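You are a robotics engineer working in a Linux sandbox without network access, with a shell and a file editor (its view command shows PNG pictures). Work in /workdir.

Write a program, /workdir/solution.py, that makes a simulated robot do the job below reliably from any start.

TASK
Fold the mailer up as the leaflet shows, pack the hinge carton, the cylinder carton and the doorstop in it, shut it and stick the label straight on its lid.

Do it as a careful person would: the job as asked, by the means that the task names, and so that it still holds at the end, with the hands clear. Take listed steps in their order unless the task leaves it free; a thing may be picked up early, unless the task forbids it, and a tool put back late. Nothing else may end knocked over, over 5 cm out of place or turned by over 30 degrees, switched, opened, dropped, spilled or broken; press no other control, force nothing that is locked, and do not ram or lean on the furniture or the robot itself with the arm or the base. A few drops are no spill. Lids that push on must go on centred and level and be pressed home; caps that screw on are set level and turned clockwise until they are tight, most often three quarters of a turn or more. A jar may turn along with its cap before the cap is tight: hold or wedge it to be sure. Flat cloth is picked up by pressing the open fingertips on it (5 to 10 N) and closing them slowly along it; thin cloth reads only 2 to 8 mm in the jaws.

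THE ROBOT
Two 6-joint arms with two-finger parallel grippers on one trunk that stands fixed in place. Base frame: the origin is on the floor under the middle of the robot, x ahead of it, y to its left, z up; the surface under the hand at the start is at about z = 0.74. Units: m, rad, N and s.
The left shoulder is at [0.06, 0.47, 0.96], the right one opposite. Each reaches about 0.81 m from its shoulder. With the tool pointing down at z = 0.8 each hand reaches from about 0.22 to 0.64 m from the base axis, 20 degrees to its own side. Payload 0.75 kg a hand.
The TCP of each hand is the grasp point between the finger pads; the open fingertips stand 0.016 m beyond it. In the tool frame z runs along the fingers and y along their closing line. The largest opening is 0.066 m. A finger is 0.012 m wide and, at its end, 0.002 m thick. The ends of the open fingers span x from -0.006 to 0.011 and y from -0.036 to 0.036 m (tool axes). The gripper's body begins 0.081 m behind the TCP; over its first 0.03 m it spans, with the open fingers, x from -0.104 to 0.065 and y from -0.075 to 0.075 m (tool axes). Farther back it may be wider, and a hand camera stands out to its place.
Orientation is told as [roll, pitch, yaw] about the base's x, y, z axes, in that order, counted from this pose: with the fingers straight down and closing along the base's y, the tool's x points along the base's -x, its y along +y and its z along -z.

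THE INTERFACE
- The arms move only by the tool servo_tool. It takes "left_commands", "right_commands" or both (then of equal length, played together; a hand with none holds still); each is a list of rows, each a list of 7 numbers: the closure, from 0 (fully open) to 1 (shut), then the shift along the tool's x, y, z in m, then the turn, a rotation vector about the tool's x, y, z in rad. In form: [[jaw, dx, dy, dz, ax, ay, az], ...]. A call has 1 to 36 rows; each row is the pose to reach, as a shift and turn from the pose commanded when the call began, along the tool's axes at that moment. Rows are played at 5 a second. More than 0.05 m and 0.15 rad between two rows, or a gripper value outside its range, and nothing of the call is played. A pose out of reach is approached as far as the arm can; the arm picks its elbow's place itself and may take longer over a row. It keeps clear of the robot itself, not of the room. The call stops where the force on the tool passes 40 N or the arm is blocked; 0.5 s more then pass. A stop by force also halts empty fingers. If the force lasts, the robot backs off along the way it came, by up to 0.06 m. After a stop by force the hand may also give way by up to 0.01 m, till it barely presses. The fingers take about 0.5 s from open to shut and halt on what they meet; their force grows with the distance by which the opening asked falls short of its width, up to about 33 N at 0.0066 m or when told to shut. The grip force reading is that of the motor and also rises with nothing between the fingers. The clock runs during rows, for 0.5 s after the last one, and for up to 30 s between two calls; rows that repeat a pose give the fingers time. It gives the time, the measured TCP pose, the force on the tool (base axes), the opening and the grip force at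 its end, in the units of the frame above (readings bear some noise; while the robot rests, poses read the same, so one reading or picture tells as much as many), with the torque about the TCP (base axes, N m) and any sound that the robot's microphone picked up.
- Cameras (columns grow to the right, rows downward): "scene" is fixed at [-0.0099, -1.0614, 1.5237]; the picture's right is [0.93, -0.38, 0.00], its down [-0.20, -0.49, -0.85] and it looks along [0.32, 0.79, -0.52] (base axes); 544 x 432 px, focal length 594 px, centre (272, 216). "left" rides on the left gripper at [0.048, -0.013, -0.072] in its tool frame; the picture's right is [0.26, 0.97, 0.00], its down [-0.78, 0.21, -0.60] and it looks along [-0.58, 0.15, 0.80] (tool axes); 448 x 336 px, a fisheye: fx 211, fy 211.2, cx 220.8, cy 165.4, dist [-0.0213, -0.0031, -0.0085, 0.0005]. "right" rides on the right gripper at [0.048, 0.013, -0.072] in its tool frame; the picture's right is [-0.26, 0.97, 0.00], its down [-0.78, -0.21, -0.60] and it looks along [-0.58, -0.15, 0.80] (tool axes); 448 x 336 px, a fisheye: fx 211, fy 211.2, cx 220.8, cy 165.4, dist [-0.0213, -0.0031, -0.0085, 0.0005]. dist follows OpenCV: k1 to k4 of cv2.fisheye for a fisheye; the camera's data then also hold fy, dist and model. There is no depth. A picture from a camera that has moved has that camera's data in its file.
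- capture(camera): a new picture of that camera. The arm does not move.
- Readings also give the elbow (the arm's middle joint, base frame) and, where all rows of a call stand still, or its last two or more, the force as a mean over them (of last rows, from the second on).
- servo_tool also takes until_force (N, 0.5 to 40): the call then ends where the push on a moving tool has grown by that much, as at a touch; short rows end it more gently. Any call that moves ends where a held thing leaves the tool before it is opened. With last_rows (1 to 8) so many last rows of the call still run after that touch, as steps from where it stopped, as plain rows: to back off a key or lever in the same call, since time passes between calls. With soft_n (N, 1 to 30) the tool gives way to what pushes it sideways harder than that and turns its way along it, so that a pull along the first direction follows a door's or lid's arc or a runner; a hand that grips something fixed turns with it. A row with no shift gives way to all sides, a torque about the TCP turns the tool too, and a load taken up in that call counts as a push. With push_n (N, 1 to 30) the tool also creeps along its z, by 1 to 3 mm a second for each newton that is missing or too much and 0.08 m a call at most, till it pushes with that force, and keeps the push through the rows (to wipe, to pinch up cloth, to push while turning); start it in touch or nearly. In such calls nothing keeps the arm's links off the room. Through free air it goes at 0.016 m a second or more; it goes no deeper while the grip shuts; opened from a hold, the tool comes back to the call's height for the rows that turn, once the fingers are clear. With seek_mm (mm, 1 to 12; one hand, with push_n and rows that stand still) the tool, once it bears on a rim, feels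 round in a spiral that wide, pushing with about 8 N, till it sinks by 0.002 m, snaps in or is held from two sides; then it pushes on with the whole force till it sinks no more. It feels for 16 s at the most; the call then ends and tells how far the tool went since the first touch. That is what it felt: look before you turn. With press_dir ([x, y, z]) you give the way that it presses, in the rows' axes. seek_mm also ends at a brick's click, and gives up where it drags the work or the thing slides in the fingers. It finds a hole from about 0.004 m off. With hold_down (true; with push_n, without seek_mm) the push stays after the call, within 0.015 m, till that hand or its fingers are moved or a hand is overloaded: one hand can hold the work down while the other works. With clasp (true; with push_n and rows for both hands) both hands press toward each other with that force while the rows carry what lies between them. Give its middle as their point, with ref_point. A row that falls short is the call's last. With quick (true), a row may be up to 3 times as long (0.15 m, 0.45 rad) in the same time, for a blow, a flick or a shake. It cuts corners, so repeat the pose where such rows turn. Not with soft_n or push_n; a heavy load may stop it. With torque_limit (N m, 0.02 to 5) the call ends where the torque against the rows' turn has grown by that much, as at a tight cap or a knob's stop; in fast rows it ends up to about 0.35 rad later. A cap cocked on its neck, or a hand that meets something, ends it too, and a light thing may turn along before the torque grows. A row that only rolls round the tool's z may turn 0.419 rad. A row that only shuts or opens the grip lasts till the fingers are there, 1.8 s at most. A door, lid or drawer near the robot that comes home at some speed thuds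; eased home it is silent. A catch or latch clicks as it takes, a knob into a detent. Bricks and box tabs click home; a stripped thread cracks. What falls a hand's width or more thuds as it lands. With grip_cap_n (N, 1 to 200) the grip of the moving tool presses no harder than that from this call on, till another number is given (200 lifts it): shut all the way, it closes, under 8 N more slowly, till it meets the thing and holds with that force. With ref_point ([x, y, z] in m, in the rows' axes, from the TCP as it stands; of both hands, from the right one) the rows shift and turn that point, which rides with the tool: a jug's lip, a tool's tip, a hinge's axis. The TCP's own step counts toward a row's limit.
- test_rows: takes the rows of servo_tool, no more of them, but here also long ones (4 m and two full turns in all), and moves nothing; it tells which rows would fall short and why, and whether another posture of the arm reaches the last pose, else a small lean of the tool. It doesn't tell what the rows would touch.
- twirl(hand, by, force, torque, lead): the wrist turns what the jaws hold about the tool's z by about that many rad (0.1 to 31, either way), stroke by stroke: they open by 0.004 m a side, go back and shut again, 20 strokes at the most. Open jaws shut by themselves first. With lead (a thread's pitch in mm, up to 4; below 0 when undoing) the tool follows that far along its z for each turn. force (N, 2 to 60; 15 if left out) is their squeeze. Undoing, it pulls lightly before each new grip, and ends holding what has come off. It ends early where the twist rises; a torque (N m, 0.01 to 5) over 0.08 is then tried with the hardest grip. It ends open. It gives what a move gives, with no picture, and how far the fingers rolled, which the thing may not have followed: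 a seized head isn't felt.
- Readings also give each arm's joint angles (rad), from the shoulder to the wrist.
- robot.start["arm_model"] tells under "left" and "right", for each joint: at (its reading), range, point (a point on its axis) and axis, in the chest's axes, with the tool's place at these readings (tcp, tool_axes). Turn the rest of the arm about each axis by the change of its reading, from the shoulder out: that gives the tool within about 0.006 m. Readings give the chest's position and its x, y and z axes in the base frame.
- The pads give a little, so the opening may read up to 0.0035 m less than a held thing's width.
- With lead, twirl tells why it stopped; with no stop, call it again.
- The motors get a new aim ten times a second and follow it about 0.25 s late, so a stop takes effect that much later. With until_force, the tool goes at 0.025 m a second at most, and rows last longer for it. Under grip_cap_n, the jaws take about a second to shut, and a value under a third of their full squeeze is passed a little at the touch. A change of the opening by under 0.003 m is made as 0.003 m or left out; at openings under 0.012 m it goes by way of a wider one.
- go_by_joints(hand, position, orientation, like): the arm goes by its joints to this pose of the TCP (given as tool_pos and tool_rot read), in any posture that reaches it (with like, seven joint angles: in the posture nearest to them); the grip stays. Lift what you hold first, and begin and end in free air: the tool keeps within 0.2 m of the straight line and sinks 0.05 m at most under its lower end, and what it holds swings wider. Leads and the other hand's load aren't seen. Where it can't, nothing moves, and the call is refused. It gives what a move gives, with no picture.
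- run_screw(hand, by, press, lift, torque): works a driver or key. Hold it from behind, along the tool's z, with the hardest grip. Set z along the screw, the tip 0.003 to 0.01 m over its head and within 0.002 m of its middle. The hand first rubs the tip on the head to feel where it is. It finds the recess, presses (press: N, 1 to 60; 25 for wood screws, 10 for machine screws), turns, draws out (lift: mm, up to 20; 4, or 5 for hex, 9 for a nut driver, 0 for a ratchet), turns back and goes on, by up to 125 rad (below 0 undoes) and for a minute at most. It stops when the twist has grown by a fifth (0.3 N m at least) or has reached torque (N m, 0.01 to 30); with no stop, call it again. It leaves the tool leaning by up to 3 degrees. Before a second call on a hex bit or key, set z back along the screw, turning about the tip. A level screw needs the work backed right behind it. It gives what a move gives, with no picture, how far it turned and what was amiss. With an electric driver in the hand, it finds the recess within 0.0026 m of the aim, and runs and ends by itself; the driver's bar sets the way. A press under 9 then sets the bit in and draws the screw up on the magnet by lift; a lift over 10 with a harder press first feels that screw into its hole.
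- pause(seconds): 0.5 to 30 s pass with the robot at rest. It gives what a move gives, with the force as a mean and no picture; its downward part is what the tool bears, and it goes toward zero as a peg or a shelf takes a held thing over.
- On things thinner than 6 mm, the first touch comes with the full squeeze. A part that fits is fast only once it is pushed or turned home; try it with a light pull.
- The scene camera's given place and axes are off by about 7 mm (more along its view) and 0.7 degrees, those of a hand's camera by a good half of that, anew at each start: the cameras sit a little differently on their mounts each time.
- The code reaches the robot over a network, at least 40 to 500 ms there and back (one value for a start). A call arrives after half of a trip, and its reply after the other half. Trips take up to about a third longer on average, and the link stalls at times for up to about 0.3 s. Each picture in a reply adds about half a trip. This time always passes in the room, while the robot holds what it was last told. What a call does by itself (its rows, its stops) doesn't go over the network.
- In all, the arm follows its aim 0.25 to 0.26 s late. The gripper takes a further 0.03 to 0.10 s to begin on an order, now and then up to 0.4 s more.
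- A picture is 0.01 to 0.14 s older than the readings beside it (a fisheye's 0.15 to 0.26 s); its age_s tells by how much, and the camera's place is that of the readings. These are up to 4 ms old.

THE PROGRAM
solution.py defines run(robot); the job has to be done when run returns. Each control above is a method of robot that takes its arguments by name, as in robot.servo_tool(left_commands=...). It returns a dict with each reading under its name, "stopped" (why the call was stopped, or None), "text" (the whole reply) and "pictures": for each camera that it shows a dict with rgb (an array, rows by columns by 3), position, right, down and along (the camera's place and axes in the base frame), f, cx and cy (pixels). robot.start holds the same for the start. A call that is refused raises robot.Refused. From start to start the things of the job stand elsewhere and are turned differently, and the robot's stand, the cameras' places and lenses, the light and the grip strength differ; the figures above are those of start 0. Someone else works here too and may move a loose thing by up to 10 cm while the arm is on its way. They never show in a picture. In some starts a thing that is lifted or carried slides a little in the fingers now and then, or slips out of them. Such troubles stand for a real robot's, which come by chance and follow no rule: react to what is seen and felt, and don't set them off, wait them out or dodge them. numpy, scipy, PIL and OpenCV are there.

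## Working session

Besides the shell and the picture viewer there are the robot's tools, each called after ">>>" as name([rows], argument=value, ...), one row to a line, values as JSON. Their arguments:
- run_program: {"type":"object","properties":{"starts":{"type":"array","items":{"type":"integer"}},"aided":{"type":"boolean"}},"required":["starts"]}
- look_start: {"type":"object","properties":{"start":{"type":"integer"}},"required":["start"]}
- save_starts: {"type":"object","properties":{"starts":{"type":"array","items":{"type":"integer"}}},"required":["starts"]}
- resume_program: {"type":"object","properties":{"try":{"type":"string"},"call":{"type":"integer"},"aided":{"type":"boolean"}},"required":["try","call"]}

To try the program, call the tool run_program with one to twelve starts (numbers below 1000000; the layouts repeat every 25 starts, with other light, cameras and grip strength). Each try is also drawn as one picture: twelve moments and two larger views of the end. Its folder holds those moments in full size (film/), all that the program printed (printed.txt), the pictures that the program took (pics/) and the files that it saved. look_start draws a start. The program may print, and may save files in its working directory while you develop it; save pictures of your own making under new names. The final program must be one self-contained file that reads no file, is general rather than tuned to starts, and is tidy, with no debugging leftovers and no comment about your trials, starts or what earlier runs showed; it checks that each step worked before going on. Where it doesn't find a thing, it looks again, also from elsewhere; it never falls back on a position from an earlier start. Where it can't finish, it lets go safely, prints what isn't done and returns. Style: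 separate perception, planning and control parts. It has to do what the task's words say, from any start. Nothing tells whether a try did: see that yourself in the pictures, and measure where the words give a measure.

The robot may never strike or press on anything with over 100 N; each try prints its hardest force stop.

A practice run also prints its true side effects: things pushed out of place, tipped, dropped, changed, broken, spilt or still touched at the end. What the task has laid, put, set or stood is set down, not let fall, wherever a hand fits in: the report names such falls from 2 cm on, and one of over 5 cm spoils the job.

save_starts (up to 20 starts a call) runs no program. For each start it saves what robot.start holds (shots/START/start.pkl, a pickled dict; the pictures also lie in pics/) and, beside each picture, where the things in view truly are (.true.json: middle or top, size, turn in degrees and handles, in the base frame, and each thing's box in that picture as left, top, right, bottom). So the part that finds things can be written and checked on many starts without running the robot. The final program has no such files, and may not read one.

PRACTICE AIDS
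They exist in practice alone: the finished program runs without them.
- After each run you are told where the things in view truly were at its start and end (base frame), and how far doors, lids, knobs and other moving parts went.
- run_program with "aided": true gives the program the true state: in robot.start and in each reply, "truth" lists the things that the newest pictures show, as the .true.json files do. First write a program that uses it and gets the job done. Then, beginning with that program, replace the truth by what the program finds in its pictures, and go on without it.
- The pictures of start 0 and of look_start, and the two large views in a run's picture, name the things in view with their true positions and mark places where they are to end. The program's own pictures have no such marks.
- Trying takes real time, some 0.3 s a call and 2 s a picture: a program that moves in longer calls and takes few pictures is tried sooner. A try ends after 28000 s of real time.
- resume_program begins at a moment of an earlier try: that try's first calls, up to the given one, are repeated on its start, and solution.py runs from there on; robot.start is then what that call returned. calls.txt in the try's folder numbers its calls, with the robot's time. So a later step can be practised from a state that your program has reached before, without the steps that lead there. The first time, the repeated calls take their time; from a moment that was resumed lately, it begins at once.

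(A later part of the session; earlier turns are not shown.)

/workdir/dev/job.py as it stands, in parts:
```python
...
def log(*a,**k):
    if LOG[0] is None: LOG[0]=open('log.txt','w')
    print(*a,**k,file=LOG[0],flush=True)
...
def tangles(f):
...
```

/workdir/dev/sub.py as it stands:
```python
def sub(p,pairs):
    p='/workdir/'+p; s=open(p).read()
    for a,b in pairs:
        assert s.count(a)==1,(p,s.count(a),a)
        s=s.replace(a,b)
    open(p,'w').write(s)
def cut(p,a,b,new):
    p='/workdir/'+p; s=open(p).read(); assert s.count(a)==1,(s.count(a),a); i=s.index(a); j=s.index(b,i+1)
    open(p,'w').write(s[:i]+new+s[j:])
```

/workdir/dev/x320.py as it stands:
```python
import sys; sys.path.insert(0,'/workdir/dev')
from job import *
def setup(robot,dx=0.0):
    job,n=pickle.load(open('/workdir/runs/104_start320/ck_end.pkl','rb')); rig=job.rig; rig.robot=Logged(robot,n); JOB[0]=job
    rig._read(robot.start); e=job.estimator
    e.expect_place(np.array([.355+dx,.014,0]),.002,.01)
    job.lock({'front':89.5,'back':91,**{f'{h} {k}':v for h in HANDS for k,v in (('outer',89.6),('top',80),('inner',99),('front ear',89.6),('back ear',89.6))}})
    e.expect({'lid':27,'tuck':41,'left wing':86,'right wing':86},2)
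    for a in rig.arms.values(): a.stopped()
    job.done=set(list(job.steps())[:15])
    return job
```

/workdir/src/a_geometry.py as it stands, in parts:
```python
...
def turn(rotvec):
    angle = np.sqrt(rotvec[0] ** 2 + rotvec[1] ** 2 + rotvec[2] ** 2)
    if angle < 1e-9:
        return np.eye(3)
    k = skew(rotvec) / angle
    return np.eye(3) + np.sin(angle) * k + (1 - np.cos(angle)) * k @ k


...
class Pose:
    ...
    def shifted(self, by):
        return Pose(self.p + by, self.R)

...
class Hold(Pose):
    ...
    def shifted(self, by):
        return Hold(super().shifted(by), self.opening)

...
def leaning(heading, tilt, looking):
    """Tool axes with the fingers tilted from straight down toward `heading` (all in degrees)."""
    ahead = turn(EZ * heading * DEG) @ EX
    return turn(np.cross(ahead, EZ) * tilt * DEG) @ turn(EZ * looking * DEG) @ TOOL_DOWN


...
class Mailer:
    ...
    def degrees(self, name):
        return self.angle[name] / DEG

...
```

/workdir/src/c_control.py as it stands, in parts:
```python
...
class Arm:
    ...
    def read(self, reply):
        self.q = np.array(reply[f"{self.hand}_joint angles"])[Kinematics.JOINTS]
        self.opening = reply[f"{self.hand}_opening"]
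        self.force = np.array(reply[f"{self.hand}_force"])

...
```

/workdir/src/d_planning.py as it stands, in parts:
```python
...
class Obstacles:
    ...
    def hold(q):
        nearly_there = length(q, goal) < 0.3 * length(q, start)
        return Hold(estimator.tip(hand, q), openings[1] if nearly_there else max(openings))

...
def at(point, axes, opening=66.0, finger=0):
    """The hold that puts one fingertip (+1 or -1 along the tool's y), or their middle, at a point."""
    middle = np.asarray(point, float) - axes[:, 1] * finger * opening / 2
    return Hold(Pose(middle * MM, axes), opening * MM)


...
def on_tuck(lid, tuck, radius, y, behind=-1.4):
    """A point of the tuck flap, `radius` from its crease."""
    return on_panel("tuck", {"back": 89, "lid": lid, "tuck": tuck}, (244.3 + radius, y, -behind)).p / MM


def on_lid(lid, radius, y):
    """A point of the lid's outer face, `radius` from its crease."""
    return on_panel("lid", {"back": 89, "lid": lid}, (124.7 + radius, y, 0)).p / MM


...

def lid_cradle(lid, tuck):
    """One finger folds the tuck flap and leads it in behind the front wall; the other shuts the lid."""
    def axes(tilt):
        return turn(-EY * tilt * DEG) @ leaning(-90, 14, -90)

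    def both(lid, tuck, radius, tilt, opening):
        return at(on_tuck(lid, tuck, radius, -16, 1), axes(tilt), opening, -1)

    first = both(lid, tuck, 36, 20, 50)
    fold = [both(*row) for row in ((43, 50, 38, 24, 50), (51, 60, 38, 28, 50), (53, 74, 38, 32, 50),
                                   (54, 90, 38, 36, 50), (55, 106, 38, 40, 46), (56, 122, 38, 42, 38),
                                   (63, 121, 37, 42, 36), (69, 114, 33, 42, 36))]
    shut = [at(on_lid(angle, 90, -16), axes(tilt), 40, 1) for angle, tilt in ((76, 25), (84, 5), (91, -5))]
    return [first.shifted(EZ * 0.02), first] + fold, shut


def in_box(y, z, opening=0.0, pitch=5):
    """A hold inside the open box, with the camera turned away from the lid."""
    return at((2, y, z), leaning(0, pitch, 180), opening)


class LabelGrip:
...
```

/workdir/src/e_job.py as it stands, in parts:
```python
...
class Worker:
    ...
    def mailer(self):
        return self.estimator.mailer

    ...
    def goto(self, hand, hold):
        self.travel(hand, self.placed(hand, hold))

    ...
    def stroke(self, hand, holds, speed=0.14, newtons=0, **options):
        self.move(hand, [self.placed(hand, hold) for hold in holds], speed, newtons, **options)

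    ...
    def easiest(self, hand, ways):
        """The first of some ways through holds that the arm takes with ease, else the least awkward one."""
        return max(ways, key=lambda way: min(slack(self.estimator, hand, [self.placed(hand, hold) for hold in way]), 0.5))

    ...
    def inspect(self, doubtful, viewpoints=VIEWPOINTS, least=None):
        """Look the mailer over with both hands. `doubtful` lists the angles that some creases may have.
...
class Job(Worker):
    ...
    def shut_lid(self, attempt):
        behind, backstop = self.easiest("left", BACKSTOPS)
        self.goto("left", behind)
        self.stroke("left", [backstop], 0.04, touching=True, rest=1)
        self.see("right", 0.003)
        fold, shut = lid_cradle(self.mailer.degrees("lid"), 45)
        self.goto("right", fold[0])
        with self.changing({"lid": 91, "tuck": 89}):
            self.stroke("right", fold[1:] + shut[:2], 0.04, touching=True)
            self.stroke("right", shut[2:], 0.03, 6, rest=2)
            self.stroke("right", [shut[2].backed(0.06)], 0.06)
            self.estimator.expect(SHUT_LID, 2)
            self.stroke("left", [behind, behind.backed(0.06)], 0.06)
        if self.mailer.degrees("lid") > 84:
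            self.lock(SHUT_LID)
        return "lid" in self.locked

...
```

```bash
cd /workdir && cat runs/107_start320/log.txt | sed 's/ L[a-zA-Z]*=[0-9.]*//g; s/ R[a-zA-Z]*=[0-9.]*//g' | cut -c1-200; python -c "
import cv2,numpy as np
D='runs/107_start320/'
a=[cv2.imread(D+f'peek_{k}_right.png')[:260,60:400] for k in range(1,11)]
cv2.imwrite('tmp/v.png',np.vstack([np.hstack(a[:5]),np.hstack(a[5:])]))"
```

```text
    22  r at[  1.  16. 185.] off[  1.   0. -10.] o49.7 Fz6
  TRUE 0 None tuck=46.9 b=91.0 lid=29.6 f=89.4
    24  r at[-31.  15. 153.] off[  2.  -1. -12.] o49.7 Fz0
    24 idle left moved [ 1. -1.  2.] Fz-3
  TRUE 1 None tuck=48.9 b=91.2 lid=47.3 f=89.4
    26  r at[-41.  15. 134.] off[ 2. -1. -9.] o49.7 Fz6
  TRUE 2 None tuck=51.5 b=91.2 lid=55.9 f=89.4
    28  r at[-44.  16. 120.] off[ -2.   0. -11.] o50.0 Fz6
  TRUE 3 None tuck=59.4 b=91.2 lid=60.9 f=89.4
    30  r at[-42.  17. 112.] off[ -4.   1. -10.] o50.0 Fz6
  TRUE 4 None tuck=72.6 b=91.2 lid=63.0 f=89.4
    32  r at[-38.  19. 105.] off[ -6.   3. -10.] o47.5 Fz6
    32 idle left moved [1. 1. 0.] Fz-4
  TRUE 5 None tuck=85.2 b=90.8 lid=65.6 f=89.5
    34  r at[-35.  20.  98.] off[ -9.   4. -10.] o39.2 Fz8
    34 idle left moved [ 2.  1. -0.] Fz-3
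  TRUE 6 None tuck=96.2 b=90.5 lid=65.5 f=90.6
    36  r at[-39.  21.  87.] off[-9.  5. -8.] o36.7 Fz7
    36 idle left moved [2. 0. 1.] Fz-2
  TRUE 7 None tuck=93.0 b=90.5 lid=70.6 f=91.2
    38  r at[-41.  19.  79.] off[-5.  3. -9.] o36.4 Fz4
  TRUE 8 None tuck=89.5 b=90.7 f=91.2 lid=74.6
    40  r at[-45.  16.  66.] off[ -3.  -0. -15.] o40.3 Fz0
  TRUE 9 None tuck=62.1 b=91.0 f=91.1 lid=83.5
    42  r at[-45.  15.  68.] off[ 2. -1. -7.] o39.6 Fz7
  TRUE 10 None b=91.2 tuck=46.6 f=90.9 lid=86.6
```

View /workdir/tmp/v.png

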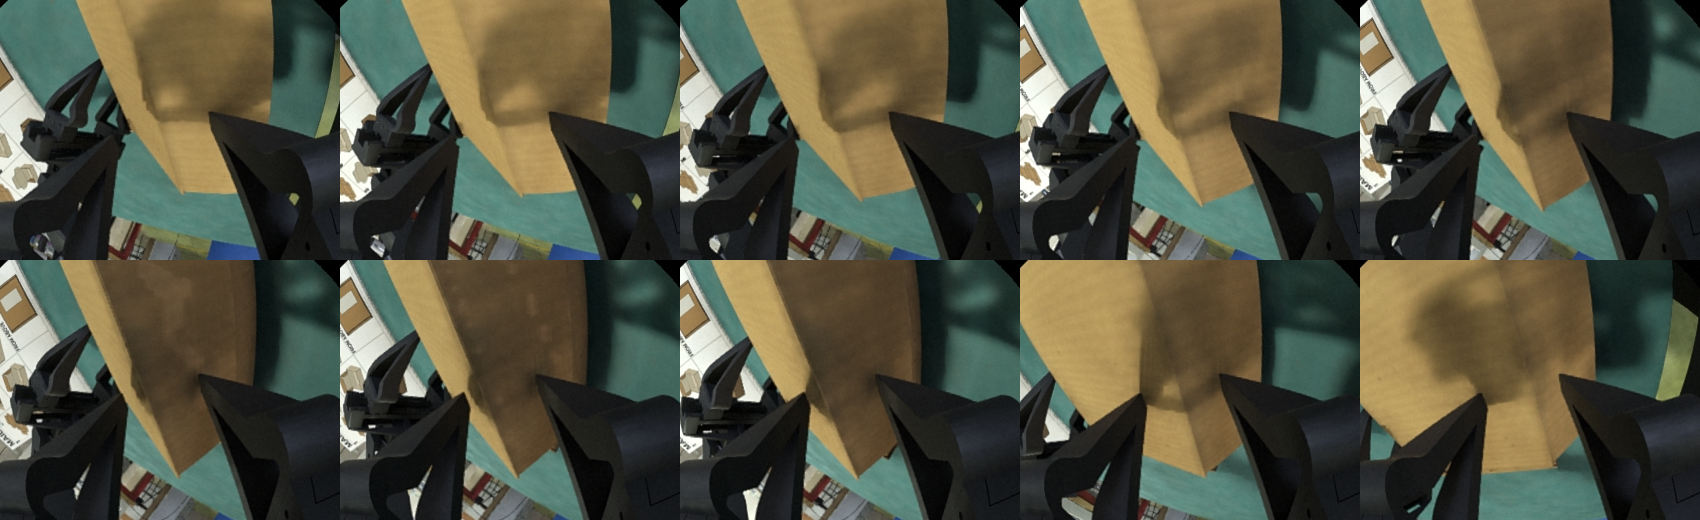

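```bash
cd /workdir && sed -i 's/    for a in rig.arms.values(): a.stopped()/    for a in rig.arms.values(): a.aim=a.q; a.lag=a.band(a.q)[0]; a.command=a.kinematics.forward(a.q+a.lag); a.jaw=closure(a.opening)/' dev/x320.py && cat >> dev/x320.py <<'E'
def brief(job,tag,cams=('right',)):
    r=job.rig.robot; r.fresh={}
    for c in cams: cv2.imwrite(f'peek_{tag}_{c}.png',np.asarray(r.capture(camera=c)['pictures'][c]['rgb'])[...,::-1])
    A=tangles(r.fresh); b=r.fresh.get('mailer back wall') or r.fresh.get('back wall') or r.fresh.get('back')
    log(f'  TRUE {tag}',{k:round(float(A[k]),1) for k in ('lid','tuck','front','left wing','right wing') if k in A},b and b['centre'])
E
cat > solution.py <<'E'
import sys; sys.path.insert(0,'/workdir/dev')
from x320 import *
def run(robot):
    job=setup(robot)
    job.inspect({},[TUCK_VIEW])
    behind, backstop = job.easiest("left", BACKSTOPS)
    job.goto("left", behind)
    job.stroke("left", [backstop], 0.04, touching=True, rest=1)
    job.see("right", 0.003)
    fold, shut = lid_cradle(job.mailer.degrees("lid"), 45)
    job.goto("right", fold[0])
    for k,h in enumerate(fold[1:]+shut[:2]):
        job.stroke('right',[h],.04,touching=True); brief(job,f'{k}')
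E
```

```text
(no output)
```

>>> resume_program(try="103_start320", call=478, aided=true)

```text
start 320: the program ran to its end; ended at 1000 s after 32 calls; force stops 0; side effects: order box back is still touched; order box lid is still touched; picture: runs/108_start320/film.png
truly, at the start (base frame, m): mailer middle [0.316, 0.049, 0.741], turned -76.0 degrees; hinge carton middle [0.299, 0.436, 0.749], turned -178.0 degrees; mailer inside top [0.32, 0.05, 0.743], turned -76.0 degrees; cylinder carton middle [0.606, 0.296, 0.75], turned -104.0 degrees; doorstop middle [0.389, 0.311, 0.75], turned -89.0 degrees; label middle [0.463, -0.264, 0.815], turned -81.0 degrees; mailer right outer wall middle [0.348, -0.082, 0.741], turned to 0.0 degrees (shut 90.0, open 0.0); mailer back wall middle [0.407, 0.071, 0.741], turned to -0.0 degrees (shut 90.0, open 0.0); mailer right back ear middle [0.435, -0.053, 0.741], turned to 0.0 degrees (shut 90.0, open 0.0); mailer right wall top middle [0.356, -0.116, 0.741], turned to 0.0 degrees (shut 90.0, open 0.0); mailer front wall middle [0.226, 0.027, 0.741], turned to 0.0 degrees (shut 90.0, open 0.0); mailer right front ear middle [0.257, -0.096, 0.741], turned to -0.0 degrees (shut 90.0, open 0.0); mailer right inner wall middle [0.364, -0.149, 0.741], turned to 0.0 degrees (shut 90.0, open 0.0); mailer lid middle [0.495, 0.092, 0.741], turned to -0.0 degrees (shut 90.0, open 0.0); mailer right lid wing middle [0.523, -0.02, 0.741], turned to 0.0 degrees (shut 90.0, open 0.0); mailer left outer wall middle [0.284, 0.18, 0.741], turned to 0.0 degrees (shut 90.0, open 0.0)
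truly, at the end (base frame, m): mailer middle [0.356, 0.016, 0.741], turned -90.0 degrees; hinge carton middle [0.358, 0.07, 0.752], turned -2.0 degrees; mailer inside top [0.36, 0.016, 0.743], turned -90.0 degrees; cylinder carton middle [0.356, -0.044, 0.753], turned 2.0 degrees; doorstop middle [0.36, 0.01, 0.753], turned 91.0 degrees; label middle [0.463, -0.264, 0.815], turned -81.0 degrees; mailer back wall middle [0.417, 0.016, 0.773], turned to 90.8 degrees (shut 90.0, open 0.0); mailer tuck flap middle [0.298, 0.017, 0.797], turned to 98.2 degrees (shut 90.0, open 0.0); mailer lid middle [0.358, 0.016, 0.815], turned to 79.4 degrees (shut 90.0, open 0.0); mailer front wall middle [0.294, 0.017, 0.773], turned to 89.5 degrees (shut 90.0, open 0.0); mailer left lid wing middle [0.353, 0.109, 0.792], turned to 88.8 degrees (shut 90.0, open 0.0); mailer left wall top middle [0.357, 0.117, 0.805], turned to 80.3 degrees (shut 90.0, open 0.0); mailer left outer wall middle [0.357, 0.12, 0.773], turned to 89.6 degrees (shut 90.0, open 0.0); mailer right lid wing middle [0.352, -0.076, 0.792], turned to 88.8 degrees (shut 90.0, open 0.0); mailer right wall top middle [0.355, -0.084, 0.805], turned to 80.2 degrees (shut 90.0, open 0.0); mailer right inner wall middle [0.355, -0.08, 0.775], turned to 99.0 degrees (shut 90.0, open 0.0)
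truly, parts that move: mailer right outer wall turns from 90 (shut) to 0 (open) degrees: 0 at the start, 0 to 90.5 on the way, 89.6 at the end; mailer back wall turns from 90 (shut) to 0 (open) degrees: -0 at the start, -0 to 91.2 on the way, 90.8 at the end; mailer right back ear turns from 90 (shut) to 0 (open) degrees: 0 at the start, -2.3 to 163.7 on the way, 89.6 at the end; mailer right wall top turns from 90 (shut) to 0 (open) degrees: 0 at the start, -0.2 to 99.5 on the way, 80.2 at the end; mailer front wall turns from 90 (shut) to 0 (open) degrees: 0 at the start, -0.1 to 90.9 on the way, 89.5 at the end; mailer right front ear turns from 90 (shut) to 0 (open) degrees: -0 at the start, -2.8 to 168.5 on the way, 89.6 at the end; mailer right inner wall turns from 90 (shut) to 0 (open) degrees: 0 at the start, 0 to 110.4 on the way, 99 at the end; mailer lid turns from 90 (shut) to 0 (open) degrees: -0 at the start, -1 to 79.4 on the way, 79.4 at the end
```

```bash
cd /workdir && cat runs/108_start320/log.txt | cut -c1-200
```

```text
  [27]  lr 0.78 0.79 [356.  14.  -1.] d[ 0. -0.  0.] lid=27 tuck=42 Lw=86 Rw=86
    28 idle right moved [1. 1. 2.] Fz-3
    29  l at[66. 28. 27.] off[ 1.  0. -6.] o54.0 Fz-5
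  [30]  r 0.76 [355.  15.  -0.] d[ 0.  1. -0.] lid=27 tuck=42 Lw=87 Rw=86
    32  r at[  1.  16. 196.] off[ 1. -0.  2.] o50.0 Fz4
  TRUE 0 {'lid': 26.6, 'tuck': 40.4, 'front': 89.4, 'left wing': 86.2} [0.416, 0.014, 0.773]
    34  r at[-29.  16. 165.] off[ 3. -0.  0.] o50.0 Fz1
  TRUE 1 {'lid': 42.9, 'tuck': 42.7, 'front': 89.4, 'left wing': 87.8} [0.416, 0.014, 0.773]
    36  r at[-41.  16. 145.] off[2. 0. 3.] o50.0 Fz6
  TRUE 2 {'lid': 51.1, 'tuck': 50.1, 'front': 89.4, 'left wing': 88.1} [0.416, 0.014, 0.773]
    38  r at[-43.  17. 134.] off[-1.  1.  3.] o50.4 Fz7
  TRUE 3 {'lid': 54.7, 'tuck': 63.5, 'front': 89.4, 'left wing': 88.2} [0.416, 0.014, 0.773]
    40  r at[-42.  19. 124.] off[-4.  3.  2.] o50.8 Fz6
  TRUE 4 {'lid': 57.6, 'tuck': 77.8, 'front': 89.5, 'left wing': 88.3} [0.416, 0.015, 0.773]
    42  r at[-39.  21. 118.] off[-8.  5.  3.] o45.4 Fz7
  TRUE 5 {'lid': 59.2, 'tuck': 91.8, 'front': 89.5, 'left wing': 88.3} [0.417, 0.017, 0.773]
    44  r at[-33.  22. 112.] off[-8.  6.  3.] o39.2 Fz5
  TRUE 6 {'lid': 52.8, 'tuck': 111.6, 'front': 89.5, 'left wing': 88.1} [0.417, 0.017, 0.773]
    46  r at[-33.  22. 100.] off[-3.  6.  5.] o37.4 Fz5
  TRUE 7 {'lid': 59.0, 'tuck': 116.5, 'front': 89.5, 'left wing': 88.3} [0.417, 0.017, 0.773]
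    48  r at[-37.  21.  92.] off[-1.  5.  3.] o37.4 Fz5
  TRUE 8 {'lid': 64.1, 'tuck': 112.8, 'front': 89.5, 'left wing': 88.4} [0.417, 0.016, 0.773]
    50  r at[-42.  19.  83.] off[1. 3. 3.] o38.9 Fz-0
  TRUE 9 {'lid': 71.9, 'tuck': 101.9, 'front': 89.5, 'left wing': 88.6} [0.417, 0.016, 0.773]
    52  r at[-44.  18.  78.] off[3. 2. 3.] o41.0 Fz3
  TRUE 10 {'lid': 79.4, 'tuck': 98.2, 'front': 89.5, 'left wing': 88.8} [0.417, 0.016, 0.773]
```

```bash
cd /workdir
cat > dev/cradle2d.py <<'E'
"""dev: quasi-static side view of the cradle stroke"""
import sys; sys.path.insert(0,'/workdir/dev')
from harness import *
from scipy.optimize import minimize
import math
D=math.pi/180
H=on_lid(0,0,0)[[0,2]]; C0=on_tuck(0,0,0,0,0)[[0,2]]; LL=np.linalg.norm(C0-H); TL=55.
def pt(L,T,r,off=0):
    a,b=(L-1)*D,(L+T-1)*D
    return np.array([H[0]-LL*math.sin(a)-r*math.sin(b)+off*math.cos(b),H[1]+LL*math.cos(a)+r*math.cos(b)+off*math.sin(b)])
class Hinge:
    def __init__(s,k,rest,top): s.k,s.rest,s.top=k,rest,top
    def tau(s,a): return s.k*(min(a,s.top)-s.rest+.4*max(a-s.top,0))*D
    def commit(s,a):
        if a>s.top: s.rest+=.6*(a-s.top); s.top=a
def run(path,lid0=27,tuck0=41,kl=300,kt=300,K=1.,mu=.45,err=(0,0),n=12,Kz=None):
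    """path: commanded front fingertip positions (mm). Overdamped relaxation."""
    hl,ht=Hinge(kl,lid0,51 if lid0<40 else 87),Hinge(kt,tuck0,82 if lid0<40 else 95); L,T=lid0,tuck0; out=[]; r0=None; side=None; worst=99
    for a,b in zip(path[:-1],path[1:]):
        for u in np.arange(1,n+1)/n:
            p=a+(b-a)*u+err
            for it in range(60):
                A,B=(L-1)*D,(L+T-1)*D; c=pt(L,T,0); t=np.array([-math.sin(B),math.cos(B)]); nn=np.array([-math.cos(B),-math.sin(B)])
                r=(p-c)@t; N=K*max((p-c)@nn,0)*(0<r<TL+3)
                if r0 is None or N==0: r0=r
                Ft=np.clip(K*(r-r0),-mu*N,mu*N); F=N*nn+Ft*t; rc=r-Ft/K; q=c+rc*t
                cr=lambda v,f:v[0]*f[1]-v[1]*f[0]
                g=np.array([cr(q-H,F)-hl.tau(L),cr(q-c,F)-ht.tau(T)]); e=pt(L,T,TL)
                J=np.array([[-(q-H)[1],-(q-c)[1]],[(q-H)[0],(q-c)[0]]]); M=K*J.T@J*(N>0)+np.diag([kl,kt])*3
                if side and e[1]<64 and side*(e[0]+61)<2:
                    w=np.array([side*(2-side*(e[0]+61))*1.,0]); g+=[cr(e-H,w),cr(e-c,w)]; j=np.array([-(e-H)[1],-(e-c)[1]]); M=M+np.outer(j,j)
                if N==0: M=M+np.diag([1e4,2e3])*((p-c)@nn>-2)
                d=np.linalg.solve(M,g)/D; L+=np.clip(d[0],-.5,.5); T+=np.clip(d[1],-1,1)
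                if abs(d).max()<.01: break
            r0=rc; hl.commit(L); ht.commit(T); e=pt(L,T,TL)
            if e[1]>=64: side=1 if e[0]>-61 else -1
        out.append((L,T,rc,N))
    return np.array(out),side==1
def path_of(rows,lid=27,r=36): return [pt(lid,45,r)+[0,20],pt(lid,45,r)]+[pt(*x[:3]) for x in rows]
OLD=((43,50,38),(51,60,38),(53,74,38),(54,90,38),(55,106,38),(56,122,38),(63,121,37),(69,114,33))
if __name__=='__main__':
    print(H,LL,pt(54,90,38),on_tuck(54,90,38,0,1))
    np.set_printoptions(precision=0,suppress=True,linewidth=200)
    print('108: L 27 43 51 55 58 59 53 59 64; T 40 43 50 64 78 92 112 117 113')
    print('107: L 30 47 56 61 63 66 66 71 75; T 47 49 52 59 73 85 96 93 90')
    for k in (200,400,600):
      for mu in (.3,.45):
        for err in ((1,3),(-4,-10)):
            o,ok=run(path_of(OLD),kl=k,kt=k,mu=mu,err=np.array(err)); print(k,mu,err,ok,o[:,0],o[:,1],o[:,2])
E
time python dev/cradle2d.py
```

```text
[64.  64.6] 119.60000000000002 [-54.4 106.2] [-57.7   0.  107.7]
108: L 27 43 51 55 58 59 53 59 64; T 40 43 50 64 78 92 112 117 113
107: L 30 47 56 61 63 66 66 71 75; T 47 49 52 59 73 85 96 93 90
200 0.3 (1, 3) False [27. 43. 52. 59. 67. 70. 62. 68. 77.] [41. 45. 52. 50. 46. 40. 41. 40. 40.] [36. 37. 35. 24. 10. -1. -0. -0. -0.]
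200 0.3 (-4, -10) False [33. 49. 58. 65. 72. 77. 70. 78. 87.] [43. 46. 51. 51. 47. 41. 40. 40. 41.] [29. 33. 33. 25. 12. -0. -1. -0. -1.]
200 0.45 (1, 3) False [27. 43. 51. 57. 66. 69. 61. 69. 77.] [41. 45. 54. 56. 48. 41. 41. 40. 41.] [36. 37. 37. 28. 11. -0. -0. -0. -0.]
200 0.45 (-4, -10) True [33. 49. 58. 61. 62. 63. 63. 70. 74.] [ 43.  46.  51.  63.  78.  95. 112. 109. 101.] [29. 33. 33. 33. 33. 33. 33. 33. 33.]
400 0.3 (1, 3) False [27. 43. 51. 58. 66. 69. 61. 68. 77.] [41. 45. 52. 50. 46. 41. 40. 41. 41.] [36. 37. 36. 26. 12. -1. -0. -0. -0.]
400 0.3 (-4, -10) False [33. 49. 58. 64. 71. 77. 70. 78. 86.] [43. 46. 50. 52. 48. 41. 41. 40. 41.] [29. 34. 34. 27. 14. -0. -0. -1. -0.]
400 0.45 (1, 3) False [27. 43. 51. 56. 65. 69. 61. 68. 77.] [41. 45. 53. 57. 49. 41. 41. 41. 41.] [36. 37. 37. 31. 15. -0. -0. -0. -0.]
400 0.45 (-4, -10) True [32. 49. 58. 61. 62. 63. 63. 69. 73.] [ 43.  46.  50.  60.  73.  88. 104. 101.  97.] [29. 33. 33. 33. 33. 33. 33. 33. 33.]
600 0.3 (1, 3) False [27. 43. 51. 58. 65. 69. 61. 68. 77.] [41. 45. 52. 51. 47. 41. 41. 41. 41.] [36. 37. 37. 28. 14. -0. -0. -0. -1.]
600 0.3 (-4, -10) False [32. 48. 58. 63. 70. 77. 71. 79. 87.] [43. 46. 50. 52. 48. 42. 41. 41. 41.] [29. 34. 34. 29. 16.  2. -0. -0. -0.]
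600 0.45 (1, 3) False [27. 43. 51. 55. 63. 69. 61. 68. 77.] [41. 45. 51. 57. 51. 41. 41. 41. 41.] [36. 37. 37. 34. 18. -0. -0. -0. -0.]
600 0.45 (-4, -10) False [32. 48. 58. 61. 62. 63. 62. 69. 73.] [43. 46. 49. 57. 69. 81. 97. 94. 88.] [29. 33. 33. 33. 33. 33. 33. 33. 33.]
real	0m2.359s
user	0m2.223s
sys	0m0.128s
```

```bash
cd /workdir && python - <<'E'
import re
s=open('dev/cradle2d.py').read()
s=s.replace("def __init__(s,k,rest,top): s.k,s.rest,s.top=k,rest,top","def __init__(s,k,rest,top,h): s.k,s.rest,s.top,s.h=k,rest,top,h")
s=s.replace("+.4*max(a-s.top,0))*D","+s.h*max(a-s.top,0))*D").replace("s.rest+=.6*(a-s.top)","s.rest+=(1-s.h)*(a-s.top)")
s=s.replace("n=12,Kz=None)","n=8,h=.4,yl=24,yt=41)").replace("Hinge(kl,lid0,51 if lid0<40 else 87),Hinge(kt,tuck0,82 if lid0<40 else 95)","Hinge(kl,lid0,lid0+yl,h),Hinge(kt,tuck0,tuck0+yt,h)")
s=s[:s.index("if __name__")]
open('dev/cradle2d.py','w').write(s)
E
cat > tmp/cfit.py <<'E'
import sys; sys.path.insert(0,'/workdir/dev')
from cradle2d import *
from scipy.optimize import differential_evolution
A=np.array([[26.6,42.9,51.1,54.7,57.6,59.2,52.8,59,64.1],[40.4,42.7,50.1,63.5,77.8,91.8,111.6,116.5,112.8]]).T
B=np.array([[29.6,47.3,55.9,60.9,63,65.6,65.5,70.6,74.6],[46.9,48.9,51.5,59.4,72.6,85.2,96.2,93,89.5]]).T
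P=path_of(OLD)
def sim(x):
    kw=dict(kl=x[0]*x[1],kt=x[1],mu=x[2],h=x[3],yl=x[4],yt=x[5],lid0=26.6,tuck0=40.4)
    return run(P,err=np.array(x[6:8]),**kw),run(P,err=np.array(x[8:10]),**kw)
def cost(x):
    (a,_),(b,_)=sim(x); w=np.array([1,.4])
    return np.abs((a[:,:2]-A)*w).mean()+np.abs((b[:,:2]-B)*w).mean()
r=differential_evolution(cost,[(.7,3),(100,900),(.2,.9),(.05,.8),(15,60),(15,60),(-2,4),(0,6),(-9,0),(-12,-4)],maxiter=22,popsize=7,seed=1,polish=False,workers=2,updating='deferred')
np.set_printoptions(precision=2,suppress=True,linewidth=200); print(r.fun,r.x)
np.set_printoptions(precision=0)
for o,ok in sim(r.x): print(ok,o.T)
E
time python tmp/cfit.py
```

```text
2.581033147616019 [  1.69 444.22   0.83   0.08  24.62  48.48   3.07   2.13  -2.59 -11.54]
True [[ 27.  43.  51.  53.  54.  55.  54.  61.  65.]
 [ 41.  45.  54.  64.  77.  92. 108. 108. 102.]
 [ 34.  34.  34.  34.  34.  34.  34.  34.  34.]
 [  0.   1.   3.   5.   8.  11.  11.  11.  10.]]
True [[ 32.  49.  58.  62.  63.  64.  64.  70.  75.]
 [ 47.  47.  50.  59.  72.  86. 103. 100.  96.]
 [ 30.  31.  31.  31.  31.  31.  31.  31.  31.]
 [  2.   2.   3.   5.   8.  11.  13.  12.   8.]]
real	0m40.894s
user	1m17.849s
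sys	0m0.142s
```

```bash
cd /workdir && cat > tmp/cpath.py <<'E'
import sys; sys.path.insert(0,'/workdir/dev')
from cradle2d import *
import itertools
def new(l,top=49):
    return ((l+16,50,38),(l+24,60,38),(l+26,74,38),(min(l+26,(l+26+62)/2+1),88,38),((top*3+l+22)/4,102,38),(top,112,38),(top,122,38),(56,124,38),(63,121,37),(69,114,33))
def grid(rows,lid0,tuck0,r=36):
    P=path_of(rows,lid0,r); out=[]
    for mu,q,k in ((.83,1.7,444),(.55,1.7,444),(.55,1.2,600),(.45,1.5,300)):
        s=''
        for dz in (-14,-10,-6,-2,2,6,10):
            for dx in (-6,0,6):
                o,ok=run(P,lid0,tuck0,k*q,k,mu=mu,h=.1,yl=25 if lid0<40 else 32,yt=48,err=np.array([dx+2,dz+1]),n=5); s+='#' if ok else '.'
            s+=' '
        out.append(s)
    return '\n'.join(out)
print('old\n'+grid(OLD,27,41))
print('new',new(27),'\n'+grid(new(27),27,41))
print('new45\n'+grid(new(27,45),27,41))
print('retry old\n'+grid(OLD,55,44))
print('retry new',new(55),'\n'+grid(new(55),55,44))
E
time python tmp/cpath.py
```

```text
old
#.. ### ### .## .## ### ### 
#.. ### ### .## .## ### ### 
... .#. .## .## ..# .## .## 
#.. ### ### ### ### ### ### 
new ((43, 50, 38), (51, 60, 38), (53, 74, 38), (53, 88, 38), (49.0, 102, 38), (49, 112, 38), (49, 122, 38), (56, 124, 38), (63, 121, 37), (69, 114, 33)) 
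### ### ### .## .## ### ### 
### ### ### .## ### ### ### 
.#. .## .## .## ..# .## .## 
### ### ### ### ### ### ### 
new45
### ### ### .## .## ### ### 
### ### ### .## ### ### ### 
##. .## .## .## ..# .## .## 
### ### ### ### ### ### ### 
retry old
... #.. ##. .## .## ... ... 
... ... ... ... ... ... ... 
... ... ... ... ... ... ... 
... ... ... ... ... ... ... 
retry new ((71, 50, 38), (79, 60, 38), (81, 74, 38), (72.5, 88, 38), (56.0, 102, 38), (49, 112, 38), (49, 122, 38), (56, 124, 38), (63, 121, 37), (69, 114, 33)) 
### ### ### .## .## .## .## 
### ### ### ### .## .## .## 
### ### .## .## ..# ..# ..# 
### ### ### ### ### ### .## 
real	0m9.781s
user	0m9.859s
sys	0m0.051s
```

```bash
cd /workdir && cat > tmp/cpath2.py <<'E'
import sys; sys.path.insert(0,'/workdir/dev')
from cradle2d import *
np.set_printoptions(precision=0,suppress=True,linewidth=200)
for err in ((-4,-1),(-4,3),(2,-1),(-4,7)):
  for n in (5,20):
    o,ok=run(path_of(OLD),27,41,444*1.7,444,mu=.55,h=.1,yl=25,yt=48,err=np.array(err),n=n); print(err,n,ok,*o.T)
E
python tmp/cpath2.py
```

```text
(-4, -1) 5 False [29. 44. 52. 54. 55. 55. 54. 60. 65.] [ 42.  48.  54.  64.  76.  88. 103. 102.  96.] [37. 40. 40. 40. 40. 40. 40. 40. 40.] [0. 1. 3. 4. 7. 9. 9. 9. 8.]
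(-4, -1) 20 False [29. 44. 52. 54. 55. 55. 54. 60. 65.] [ 42.  48.  54.  64.  76.  88. 103. 102.  96.] [37. 40. 40. 40. 40. 40. 40. 40. 40.] [0. 1. 3. 4. 7. 9. 9. 9. 8.]
(-4, 3) 5 False [27. 42. 50. 52. 52. 52. 51. 57. 62.] [ 41.  47.  55.  64.  76.  89. 103. 102.  97.] [40. 43. 43. 43. 43. 43. 43. 43. 43.] [0. 1. 2. 4. 6. 9. 9. 9. 8.]
(-4, 3) 20 False [27. 42. 50. 52. 52. 52. 51. 57. 62.] [ 41.  47.  55.  64.  76.  89. 103. 102.  97.] [40. 43. 43. 43. 43. 43. 43. 43. 43.] [0. 1. 2. 4. 6. 9. 9. 9. 8.]
(2, -1) 5 True [28. 44. 52. 55. 56. 56. 56. 63. 67.] [ 42.  47.  54.  64.  77.  91. 108. 107. 101.] [32. 34. 34. 34. 34. 34. 34. 34. 34.] [ 0.  1.  3.  5.  8. 11. 11. 11. 10.]
(2, -1) 20 True [28. 44. 52. 55. 56. 56. 56. 63. 67.] [ 42.  47.  54.  64.  77.  91. 108. 107. 101.] [32. 34. 34. 34. 34. 34. 34. 34. 34.] [ 0.  1.  3.  5.  8. 11. 11. 11. 10.]
(-4, 7) 5 True [27. 40. 48. 49. 50. 49. 48. 54. 58.] [ 41.  47.  55.  65.  77.  89. 102. 102.  98.] [42. 46. 46. 46. 46. 46. 46. 46. 46.] [0. 1. 2. 4. 6. 8. 8. 8. 8.]
(-4, 7) 20 True [27. 40. 48. 49. 50. 49. 48. 54. 58.] [ 41.  47.  55.  65.  77.  89. 102. 102.  98.] [42. 46. 46. 46. 46. 46. 46. 46. 46.] [0. 1. 2. 4. 6. 8. 8. 8. 8.]
```

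```bash
cd /workdir && python - <<'E'
s=open('dev/cradle2d.py').read()
s=s.replace("p=a+(b-a)*u+err","p,pb=a+(b-a)*u+err")
s=s.replace("                if N==0: M=","""                nl=np.array([-math.cos(A),-math.sin(A)]); tl=np.array([-math.sin(A),math.cos(A)]); dl=(pb-H)@nl+3; rl=(pb-H)@tl
                if dl>0 and rl<LL: g[0]+=K*dl*rl; M=M+np.diag([K*rl*rl,0])
                if N==0: M=""")
s=s[:s.index("def path_of")]+'''def ends(hold):
    y=hold.R[:,1]*hold.opening/2; e=np.array([hold.p+y,hold.p-y])[:,[0,2]]*1e3; return e[np.argsort(e[:,0])]
def axes(tilt): return turn(-EY*tilt*DEG)@leaning(-90,14,-90)
def both(lid,tuck,radius,tilt,opening): return at(on_tuck(lid,tuck,radius,-16,1),axes(tilt),opening,-1)
SHUT=lid_cradle(27,45)[1][:2]
def path_of(rows,lid=27,first=(45,36,20,50)):
    f=both(lid,*first); return [ends(h) for h in [f.shifted(EZ*.02),f]+[both(*x) for x in rows]+SHUT]
OLD=((43, 50, 38, 24, 50), (51, 60, 38, 28, 50), (53, 74, 38, 32, 50),(54, 90, 38, 36, 50), (55, 106, 38, 40, 46), (56, 122, 38, 42, 38),(63, 121, 37, 42, 36), (69, 114, 33, 42, 36))
def grid(P,lid0,tuck0):
    out=[]; top=[]
    for mu,q,k in ((.83,1.7,444),(.55,1.7,444),(.55,1.2,600),(.45,1.5,250)):
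        s=''
        for dz in (-14,-10,-6,-2,2,6,10,14):
            for dx in (-9,-5,0,5,9):
                o,ok=run(P,lid0,tuck0,k*q,k,mu=mu,h=.1,yl=25 if lid0<40 else 32,yt=48,err=np.array([dx+5,dz+2]),n=5); s+='#' if ok else '.'
                if (dx,dz)==(0,2): top.append(round(o[:,1].max()))
            s+=' '
        out.append(s)
    return '\\n'.join(out)+f" {''.join(out).count('#')} Tmax {top}"
'''
open('dev/cradle2d.py','w').write(s)
E
cat > tmp/cpath.py <<'E'
import sys; sys.path.insert(0,'/workdir/dev')
from cradle2d import *
np.set_printoptions(precision=0,suppress=True,linewidth=200)
print(run(path_of(OLD),27,41,750,444,mu=.83,h=.1,yl=25,yt=48,err=np.array([6,4]))[0].T)
print('old\n'+grid(path_of(OLD),27,41))
END=((50,106,38,36,46),(49,121,38,37,38),(58,123,38,41,37),(67,121,38,42,36))
A=OLD[:3]+((53,90,38,35,50),)+END
print('new\n'+grid(path_of(A),27,41))
B=((44, 50, 40, 24, 50), (53, 60, 40, 28, 50), (55, 74, 40, 32, 50),(54,90,40,35,50))+END
print('newB\n'+grid(path_of(B,27,(45,38,20,50)),27,41))
C=((71,50,38,40,20),(79,60,38,42,20),(81,74,38,42,20),(73,90,38,42,30),(57,104,38,40,40))+END[1:]
print('retry\n'+grid(path_of(C,55,(45,36,35,20)),55,44))
E
time python tmp/cpath.py
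```

```text
[[ 27.  41.  49.  51.  52.  53.  52.  60.  65.  70.  80.]
 [ 41.  45.  54.  64.  77.  91. 107. 107. 101.  95.  90.]
 [ 33.  36.  36.  36.  36.  36.  36.  36.  36.  34.  10.]
 [  0.   1.   3.   5.   8.  10.  11.  11.   9.   2.   0.]]
old
##... .#### .#### ..### ..### ...## ..... ..... 
##... ##### .#### .#### ..### ...## ..... ..... 
..... ..##. ..### ...## ...## ..... ..... ..... 
##... ##### ##### ##### .#### ..### ....# .....  72 Tmax [106, 106, 101, 113]
new
##### ##### ##### ##### .#### ...## ..... ..... 
##### ##### ##### ##### .#### ...## ..... ..... 
..... ..### ..### ..### ..### ....# ..... ..... 
##### ##### ##### ##### ##### .#### ...## ....#  97 Tmax [107, 108, 102, 114]
newB
##### ##### ##### ##### ..### ...## ..... ..... 
##### ##### ##### ##### .#### ...## ..... ..... 
..##. .#### .#### .#### ..### ....# ..... ..... 
##### ##### ##### ##### ##### .#### ...## ....#  101 Tmax [108, 108, 103, 114]
retry
...## ...## ...## ....# ....# ....# ....# ....# 
...## ....# ....# ..... ..... ..... ..... ..... 
..... ..... ..... ..... ..... ..... ..... ..... 
.#... .#.## ...## ...## ...## ...## ....# ....#  29 Tmax [83, 57, 55, 61]
real	0m16.693s
user	0m16.807s
sys	0m0.080s
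```

```bash
cd /workdir && cat > tmp/cpath.py <<'E'
import sys; sys.path.insert(0,'/workdir/dev')
from cradle2d import *
np.set_printoptions(precision=0,suppress=True,linewidth=200)
END=((50,106,38,36,46),(49,121,38,37,38),(58,123,38,41,37),(69,120,38,42,36))
B=((44, 50, 39, 24, 50), (52, 60, 39, 28, 50), (54, 74, 39, 32, 50),(54,90,39,35,50))+END
print('newB\n'+grid(path_of(B,27,(45,37,20,50)),27,41))
for C in (((71,50,38,35,0),(79,60,38,35,0),(81,74,38,35,0),(73,90,38,38,0),(57,104,38,38,20))+END[1:],
          ((71,50,38,35,0),(79,60,38,35,0),(81,74,38,35,0),(79,90,38,38,0),(70,100,38,38,0),(56,108,38,38,20))+END[1:]):
  P=path_of(C,55,(45,36,35,0))
  for mu in (.83,.5): print(run(P,55,44,750,444,mu=mu,h=.1,yl=32,yt=48,err=np.array([5,2]))[0].T)
  print('retry\n'+grid(P,55,44))
E
time python tmp/cpath.py
```

```text
newB
##### ##### ##### ##### .#### ...## ..... ..... 
##### ##### ##### ##### .#### ...## ..... ..... 
..##. ..### ..### .#### .#### ...## ..... ..... 
##### ##### ##### ##### ##### ##### ..### ....#  104 Tmax [108, 108, 103, 114]
[[55. 70. 78. 81. 74. 72. 57. 64. 77. 85. 82.]
 [44. 49. 56. 66. 77. 44. 44. 44. 44. 44. 46.]
 [32. 35. 35. 35. 35. -0. -0. -0. -0.  0.  9.]
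 [ 0.  1.  3.  5.  8.  6.  0.  0.  0.  2.  1.]]
[[55. 69. 78. 81. 74. 72. 57. 65. 77. 84. 82.]
 [44. 50. 57. 67. 77. 44. 44. 44. 43. 45. 46.]
 [32. 36. 36. 36. 36. -0. -0. -0. -1.  1.  9.]
 [ 0.  1.  3.  5.  7.  0. 23. 26.  0.  3.  1.]]
retry
..... ..... ..... ..... ..... ..... ..... ..... 
..... ..... ..... ..... ..... ..... ..... ..... 
..... ..... ..... ..... ..... ..... ..... ..... 
..... ..... ..... ..... ..... ..... ..... .....  0 Tmax [76, 78, 74, 81]
[[55. 70. 78. 81. 80. 87. 70. 57. 64. 77. 85. 82.]
 [44. 49. 56. 66. 75. 44. 44. 44. 44. 43. 44. 45.]
 [32. 35. 35. 35. 35. -1. -0. -0. -0. -1.  0.  9.]
 [ 0.  1.  3.  5.  8.  0. 10.  0. 27. 24.  2.  1.]]
[[55. 69. 78. 81. 80. 87. 69. 57. 64. 76. 84. 82.]
 [44. 50. 57. 67. 76. 44. 44. 44. 44. 44. 44. 46.]
 [32. 36. 36. 36. 35. -1. -0. -1. -0. -0.  1.  9.]
 [ 0.  1.  3.  5.  8.  0.  0.  0. 26.  0.  3.  1.]]
retry
..... ..... ..... ..... ..... ..... ..... ..... 
..... ..... ..... ..... ..... ..... ..... ..... 
..... ..... ..... ..... ..... ..... ..... ..... 
..... ..... ..... ..... ..... ..... ..... .....  0 Tmax [74, 75, 73, 79]
real	0m23.178s
user	0m23.291s
sys	0m0.048s
```

```bash
cd /workdir && sed -i 's/if dl>0 and rl<LL:/if 0<dl<12 and rl<LL and np.linalg.norm(p-pb)>15:/' dev/cradle2d.py && cat > tmp/cpath.py <<'E'
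import sys; sys.path.insert(0,'/workdir/dev')
from cradle2d import *
np.set_printoptions(precision=0,suppress=True,linewidth=200)
END=((50,106,38,36,46),(49,121,38,37,38),(58,123,38,41,37),(69,120,38,42,36))
for C in (((71,50,38,35,0),(79,60,38,35,0),(81,74,38,35,0),(73,90,38,38,0),(57,104,38,38,0),(50,112,38,38,30))+END[1:],
          ((72,50,39,35,0),(80,60,39,35,0),(82,74,39,35,0),(80,90,39,38,0),(68,102,38,38,0),(50,110,38,38,0))+END[1:]):
  P=path_of(C,55,(45,37,35,0))
  for mu in (.83,.5): print(run(P,55,44,750,444,mu=mu,h=.1,yl=32,yt=48,err=np.array([5,2]))[0].T)
  print('retry\n'+grid(P,55,44))
E
time python tmp/cpath.py
```

```text
[[ 55.  70.  78.  81.  73.  58.  52.  49.  58.  69.  73.  82.]
 [ 44.  49.  56.  66.  78.  88.  93. 104. 107. 105.  94.  89.]
 [ 33.  35.  35.  35.  35.  35.  34.  34.  34.  34.  29.   9.]
 [  0.   1.   3.   5.   7.  10.  11.  11.  11.  11.   1.   0.]]
[[ 55.  69.  78.  81.  73.  57.  55.  53.  62.  73.  74.  82.]
 [ 44.  50.  57.  67.  78.  88.  86.  96. 100.  98.  92.  88.]
 [ 33.  36.  36.  36.  36.  36.  26.  26.  26.  26.  26.   9.]
 [  0.   1.   3.   5.   7.  10.  13.  15.  15.  14.   2.   0.]]
retry
.#### ##### ##### .#### .#### ..### ..### ..... 
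##### ##### .#### .#### ..### ..### ....# ....# 
.#### .#### ..### ...## ....# ....# ..... ..... 
##### ##### ##### ##### ##### .#### .#### ...##  104 Tmax [106, 102, 91, 112]
[[ 55.  71.  79.  82.  80.  68.  50.  48.  57.  69.  73.  82.]
 [ 44.  49.  57.  67.  79.  88.  93. 105. 108. 106.  94.  89.]
 [ 33.  36.  36.  36.  36.  36.  36.  36.  36.  36.  29.   9.]
 [  0.   1.   3.   5.   8.   9.  10.  11.  11.  10.   1.   0.]]
[[ 55.  70.  79.  81.  80.  67.  50.  50.  59.  70.  73.  82.]
 [ 44.  50.  57.  68.  80.  89.  94. 102. 105. 104.  93.  89.]
 [ 33.  37.  37.  37.  37.  37.  37.  32.  32.  32.  27.   9.]
 [  0.   1.   3.   5.   7.   9.  10.  12.  12.  12.   1.   0.]]
retry
.#### .#### .#### ##### .#### .#### ...## ..... 
##### ##### ##### .#### .#### ..### ...## ..... 
##### .#### .#### ..### ...## ...## ..... ..... 
##### ##### ##### ##### ##### .#### .#### ...##  110 Tmax [107, 107, 95, 114]
real	0m10.053s
user	0m10.141s
sys	0m0.048s
```

```bash
cd /workdir && python - <<'E'
import sys; sys.path.insert(0,'dev')
from sub import sub
s=open('src/d_planning.py').read()
a=s.index('def lid_cradle'); b=s.index('def in_box')
new='''def lid_cradle(lid, tuck):
    """One finger folds the tuck flap, lifts it over the front wall and leads it in; the other shuts the lid.
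    The flap only gives once the lid resists, so the first part goes by the angle at which the lid rests."""
    def axes(tilt):
        return turn(-EY * tilt * DEG) @ leaning(-90, 14, -90)

    def both(angle, flap, radius, tilt, opening, share):
        lower = share * min(lid - 27, 30)
        return at(on_tuck(angle + lower, max(flap, tuck), radius, -16, 1), axes(tilt + lower / 4), opening + lower / 2, -1)

    shut = [at(on_lid(angle, 90, -16), axes(tilt), 40, 1) for angle, tilt in ((76, 25), (84, 5), (91, -5))]
    if lid > 65 and tuck > 80:
        return [shut[0].shifted(EZ * 0.03)], shut
    fold = [both(*row) for row in ((27, 45, 37, 20, 50, 1), (44, 50, 39, 24, 50, 1), (52, 60, 39, 28, 50, 1),
                                   (54, 74, 39, 32, 50, 1), (53, 90, 39, 35, 50, 1), (51, 104, 38, 36, 46, 0.5),
                                   (49, 113, 38, 37, 42, 0), (49, 121, 38, 37, 38, 0), (58, 123, 38, 41, 37, 0),
                                   (69, 120, 38, 42, 36, 0))]
    return [fold[0].shifted(EZ * 0.02)] + fold, shut


'''
open('src/d_planning.py','w').write(s[:a]+new+s[b:])
sub('src/e_job.py',[('lid_cradle(self.mailer.degrees("lid"), 45)','lid_cradle(self.mailer.degrees("lid"), self.mailer.degrees("tuck"))')])
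E
sed -i 's/^SHUT=lid_cradle(27,45)\[1\]\[:2\]/SHUT=lid_cradle(27,45)[1][:2]\ndef planned(l,t): f,s=lid_cradle(l,t); return [ends(h) for h in f+s[:2]]/' dev/cradle2d.py
cat > tmp/cpath.py <<'E'
import sys; sys.path.insert(0,'/workdir/dev')
from cradle2d import *
for l,t,dl in ((27,41,0),(27,41,4),(27,41,-4),(22,36,0),(55,44,0),(55,58,0)):
  print(l,t,dl,'\n'+grid(planned(l+dl,t),l,t))
E
python tmp/cpath.py; grep -h "shut_lid.* lr " runs/09[0-9]*/log.txt | sed 's/.*\] \(shut_lid[^ ]*\)/\1/' | cut -c1-150 | head -30
```

```text
27 41 0 
##### ##### ##### .#### .#### ...## ..... ..... 
##### ##### ##### ##### .#### ...## ..... ..... 
..##. ..### ..### .#### .#### ...## ..... ..... 
##### ##### ##### ##### ##### ##### ..### ....#  103 Tmax [108, 108, 103, 114]
27 41 4 
##### ##### ##### .#### .#### ...## ..... ..... 
##### ##### ##### ##### .#### ...## ..... ..... 
.#### .#### .#### .#### .#### ...## ..... ..... 
##### ##### ##### ##### ##### ##### ..### ....#  107 Tmax [108, 108, 103, 114]
27 41 -4 
##### ##### ##### ##### .#### ...## ..... #.... 
##### ##### ##### ##### .#### ...## ..... #.... 
..... ..### ..### ..### ..### ...## ..... ..... 
##### ##### ##### ##### ##### ##### ..### ....#  102 Tmax [108, 108, 103, 114]
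22 36 0 
.#### .#### .#### .#### .#### ...## ..... ..... 
##### ##### ##### .#### .#### ...## ..... ..... 
..... ..... ..##. ..### ..### ...## ..... ..... 
###.. ###.. ####. ##### ##### ##### ..### ....#  86 Tmax [107, 107, 101, 114]
55 44 0 
.#### .#### .#### ##### .#### ..### ...## ..... 
##### ##### ##### .#### .#### .#### ...## ..... 
##### .#### .#### .#### ..### ..### ....# ..... 
##### ##### ##### ##### ##### ##### .#### ....#  114 Tmax [107, 107, 101, 114]
55 58 0 
..### ..### #.### #.### ##### .#### ....# ..... 
##### ##### ##### ##### .#### .#### ....# ..... 
##### ##### ##### .#### .#### ...## ....# ..... 
##### ##### ##### ##### ##### ##### .#### ....#  114 Tmax [109, 110, 105, 115]
shut_lid:682<attempt:191 lr 0.84 0.92 [370.  -4.  -0.] d[-3. -3. -1.] lid=90 tuck=85/89 Lw=89 Rw=89
shut_lid:682<attempt:191 lr 0.89 0.82 [371.  10.   0.] d[0. 1. 0.] lid=98/91 tuck=81/88! Lw=89 Rw=89
shut_lid:682<attempt:191 lr 0.89 0.82 [377.   0.   1.] d[4. 0. 0.] lid=97/91 tuck=80/88! Lw=89 Rw=89
shut_lid:682<attempt:191 lr 0.86 0.84 [372.  -6.   0.] d[-2.  1.  0.] lid=97/91 tuck=81/89! Lw=89 Rw=89
shut_lid:682<attempt:191 lr 0.86 0.81 [377.  -2.  -1.] d[ 1. -1.  0.] lid=93 tuck=84/88 Lw=89 Rw=89
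shut_lid:682<attempt:191 lr 0.77 0.83 [367.   9.  -5.] d[ 1. -2. -0.] lid=91 tuck=88 Lw=89 Rw=89
shut_lid:682<attempt:191 lr 0.84 0.90 [374.   2.  -1.] d[ 3. -2. -1.] lid=90 tuck=85/89 Lw=89 Rw=89
shut_lid:682<attempt:191 lr 0.81 0.87 [362.  16.   1.] d[ 1. -1. -0.] lid=91 tuck=85/88 Lw=89 Rw=89
shut_lid:682<attempt:191 lr 0.85 0.81 [354.   7.  -6.] d[ 1. -3. -1.] lid=94/91 tuck=89 Lw=89 Rw=89
```

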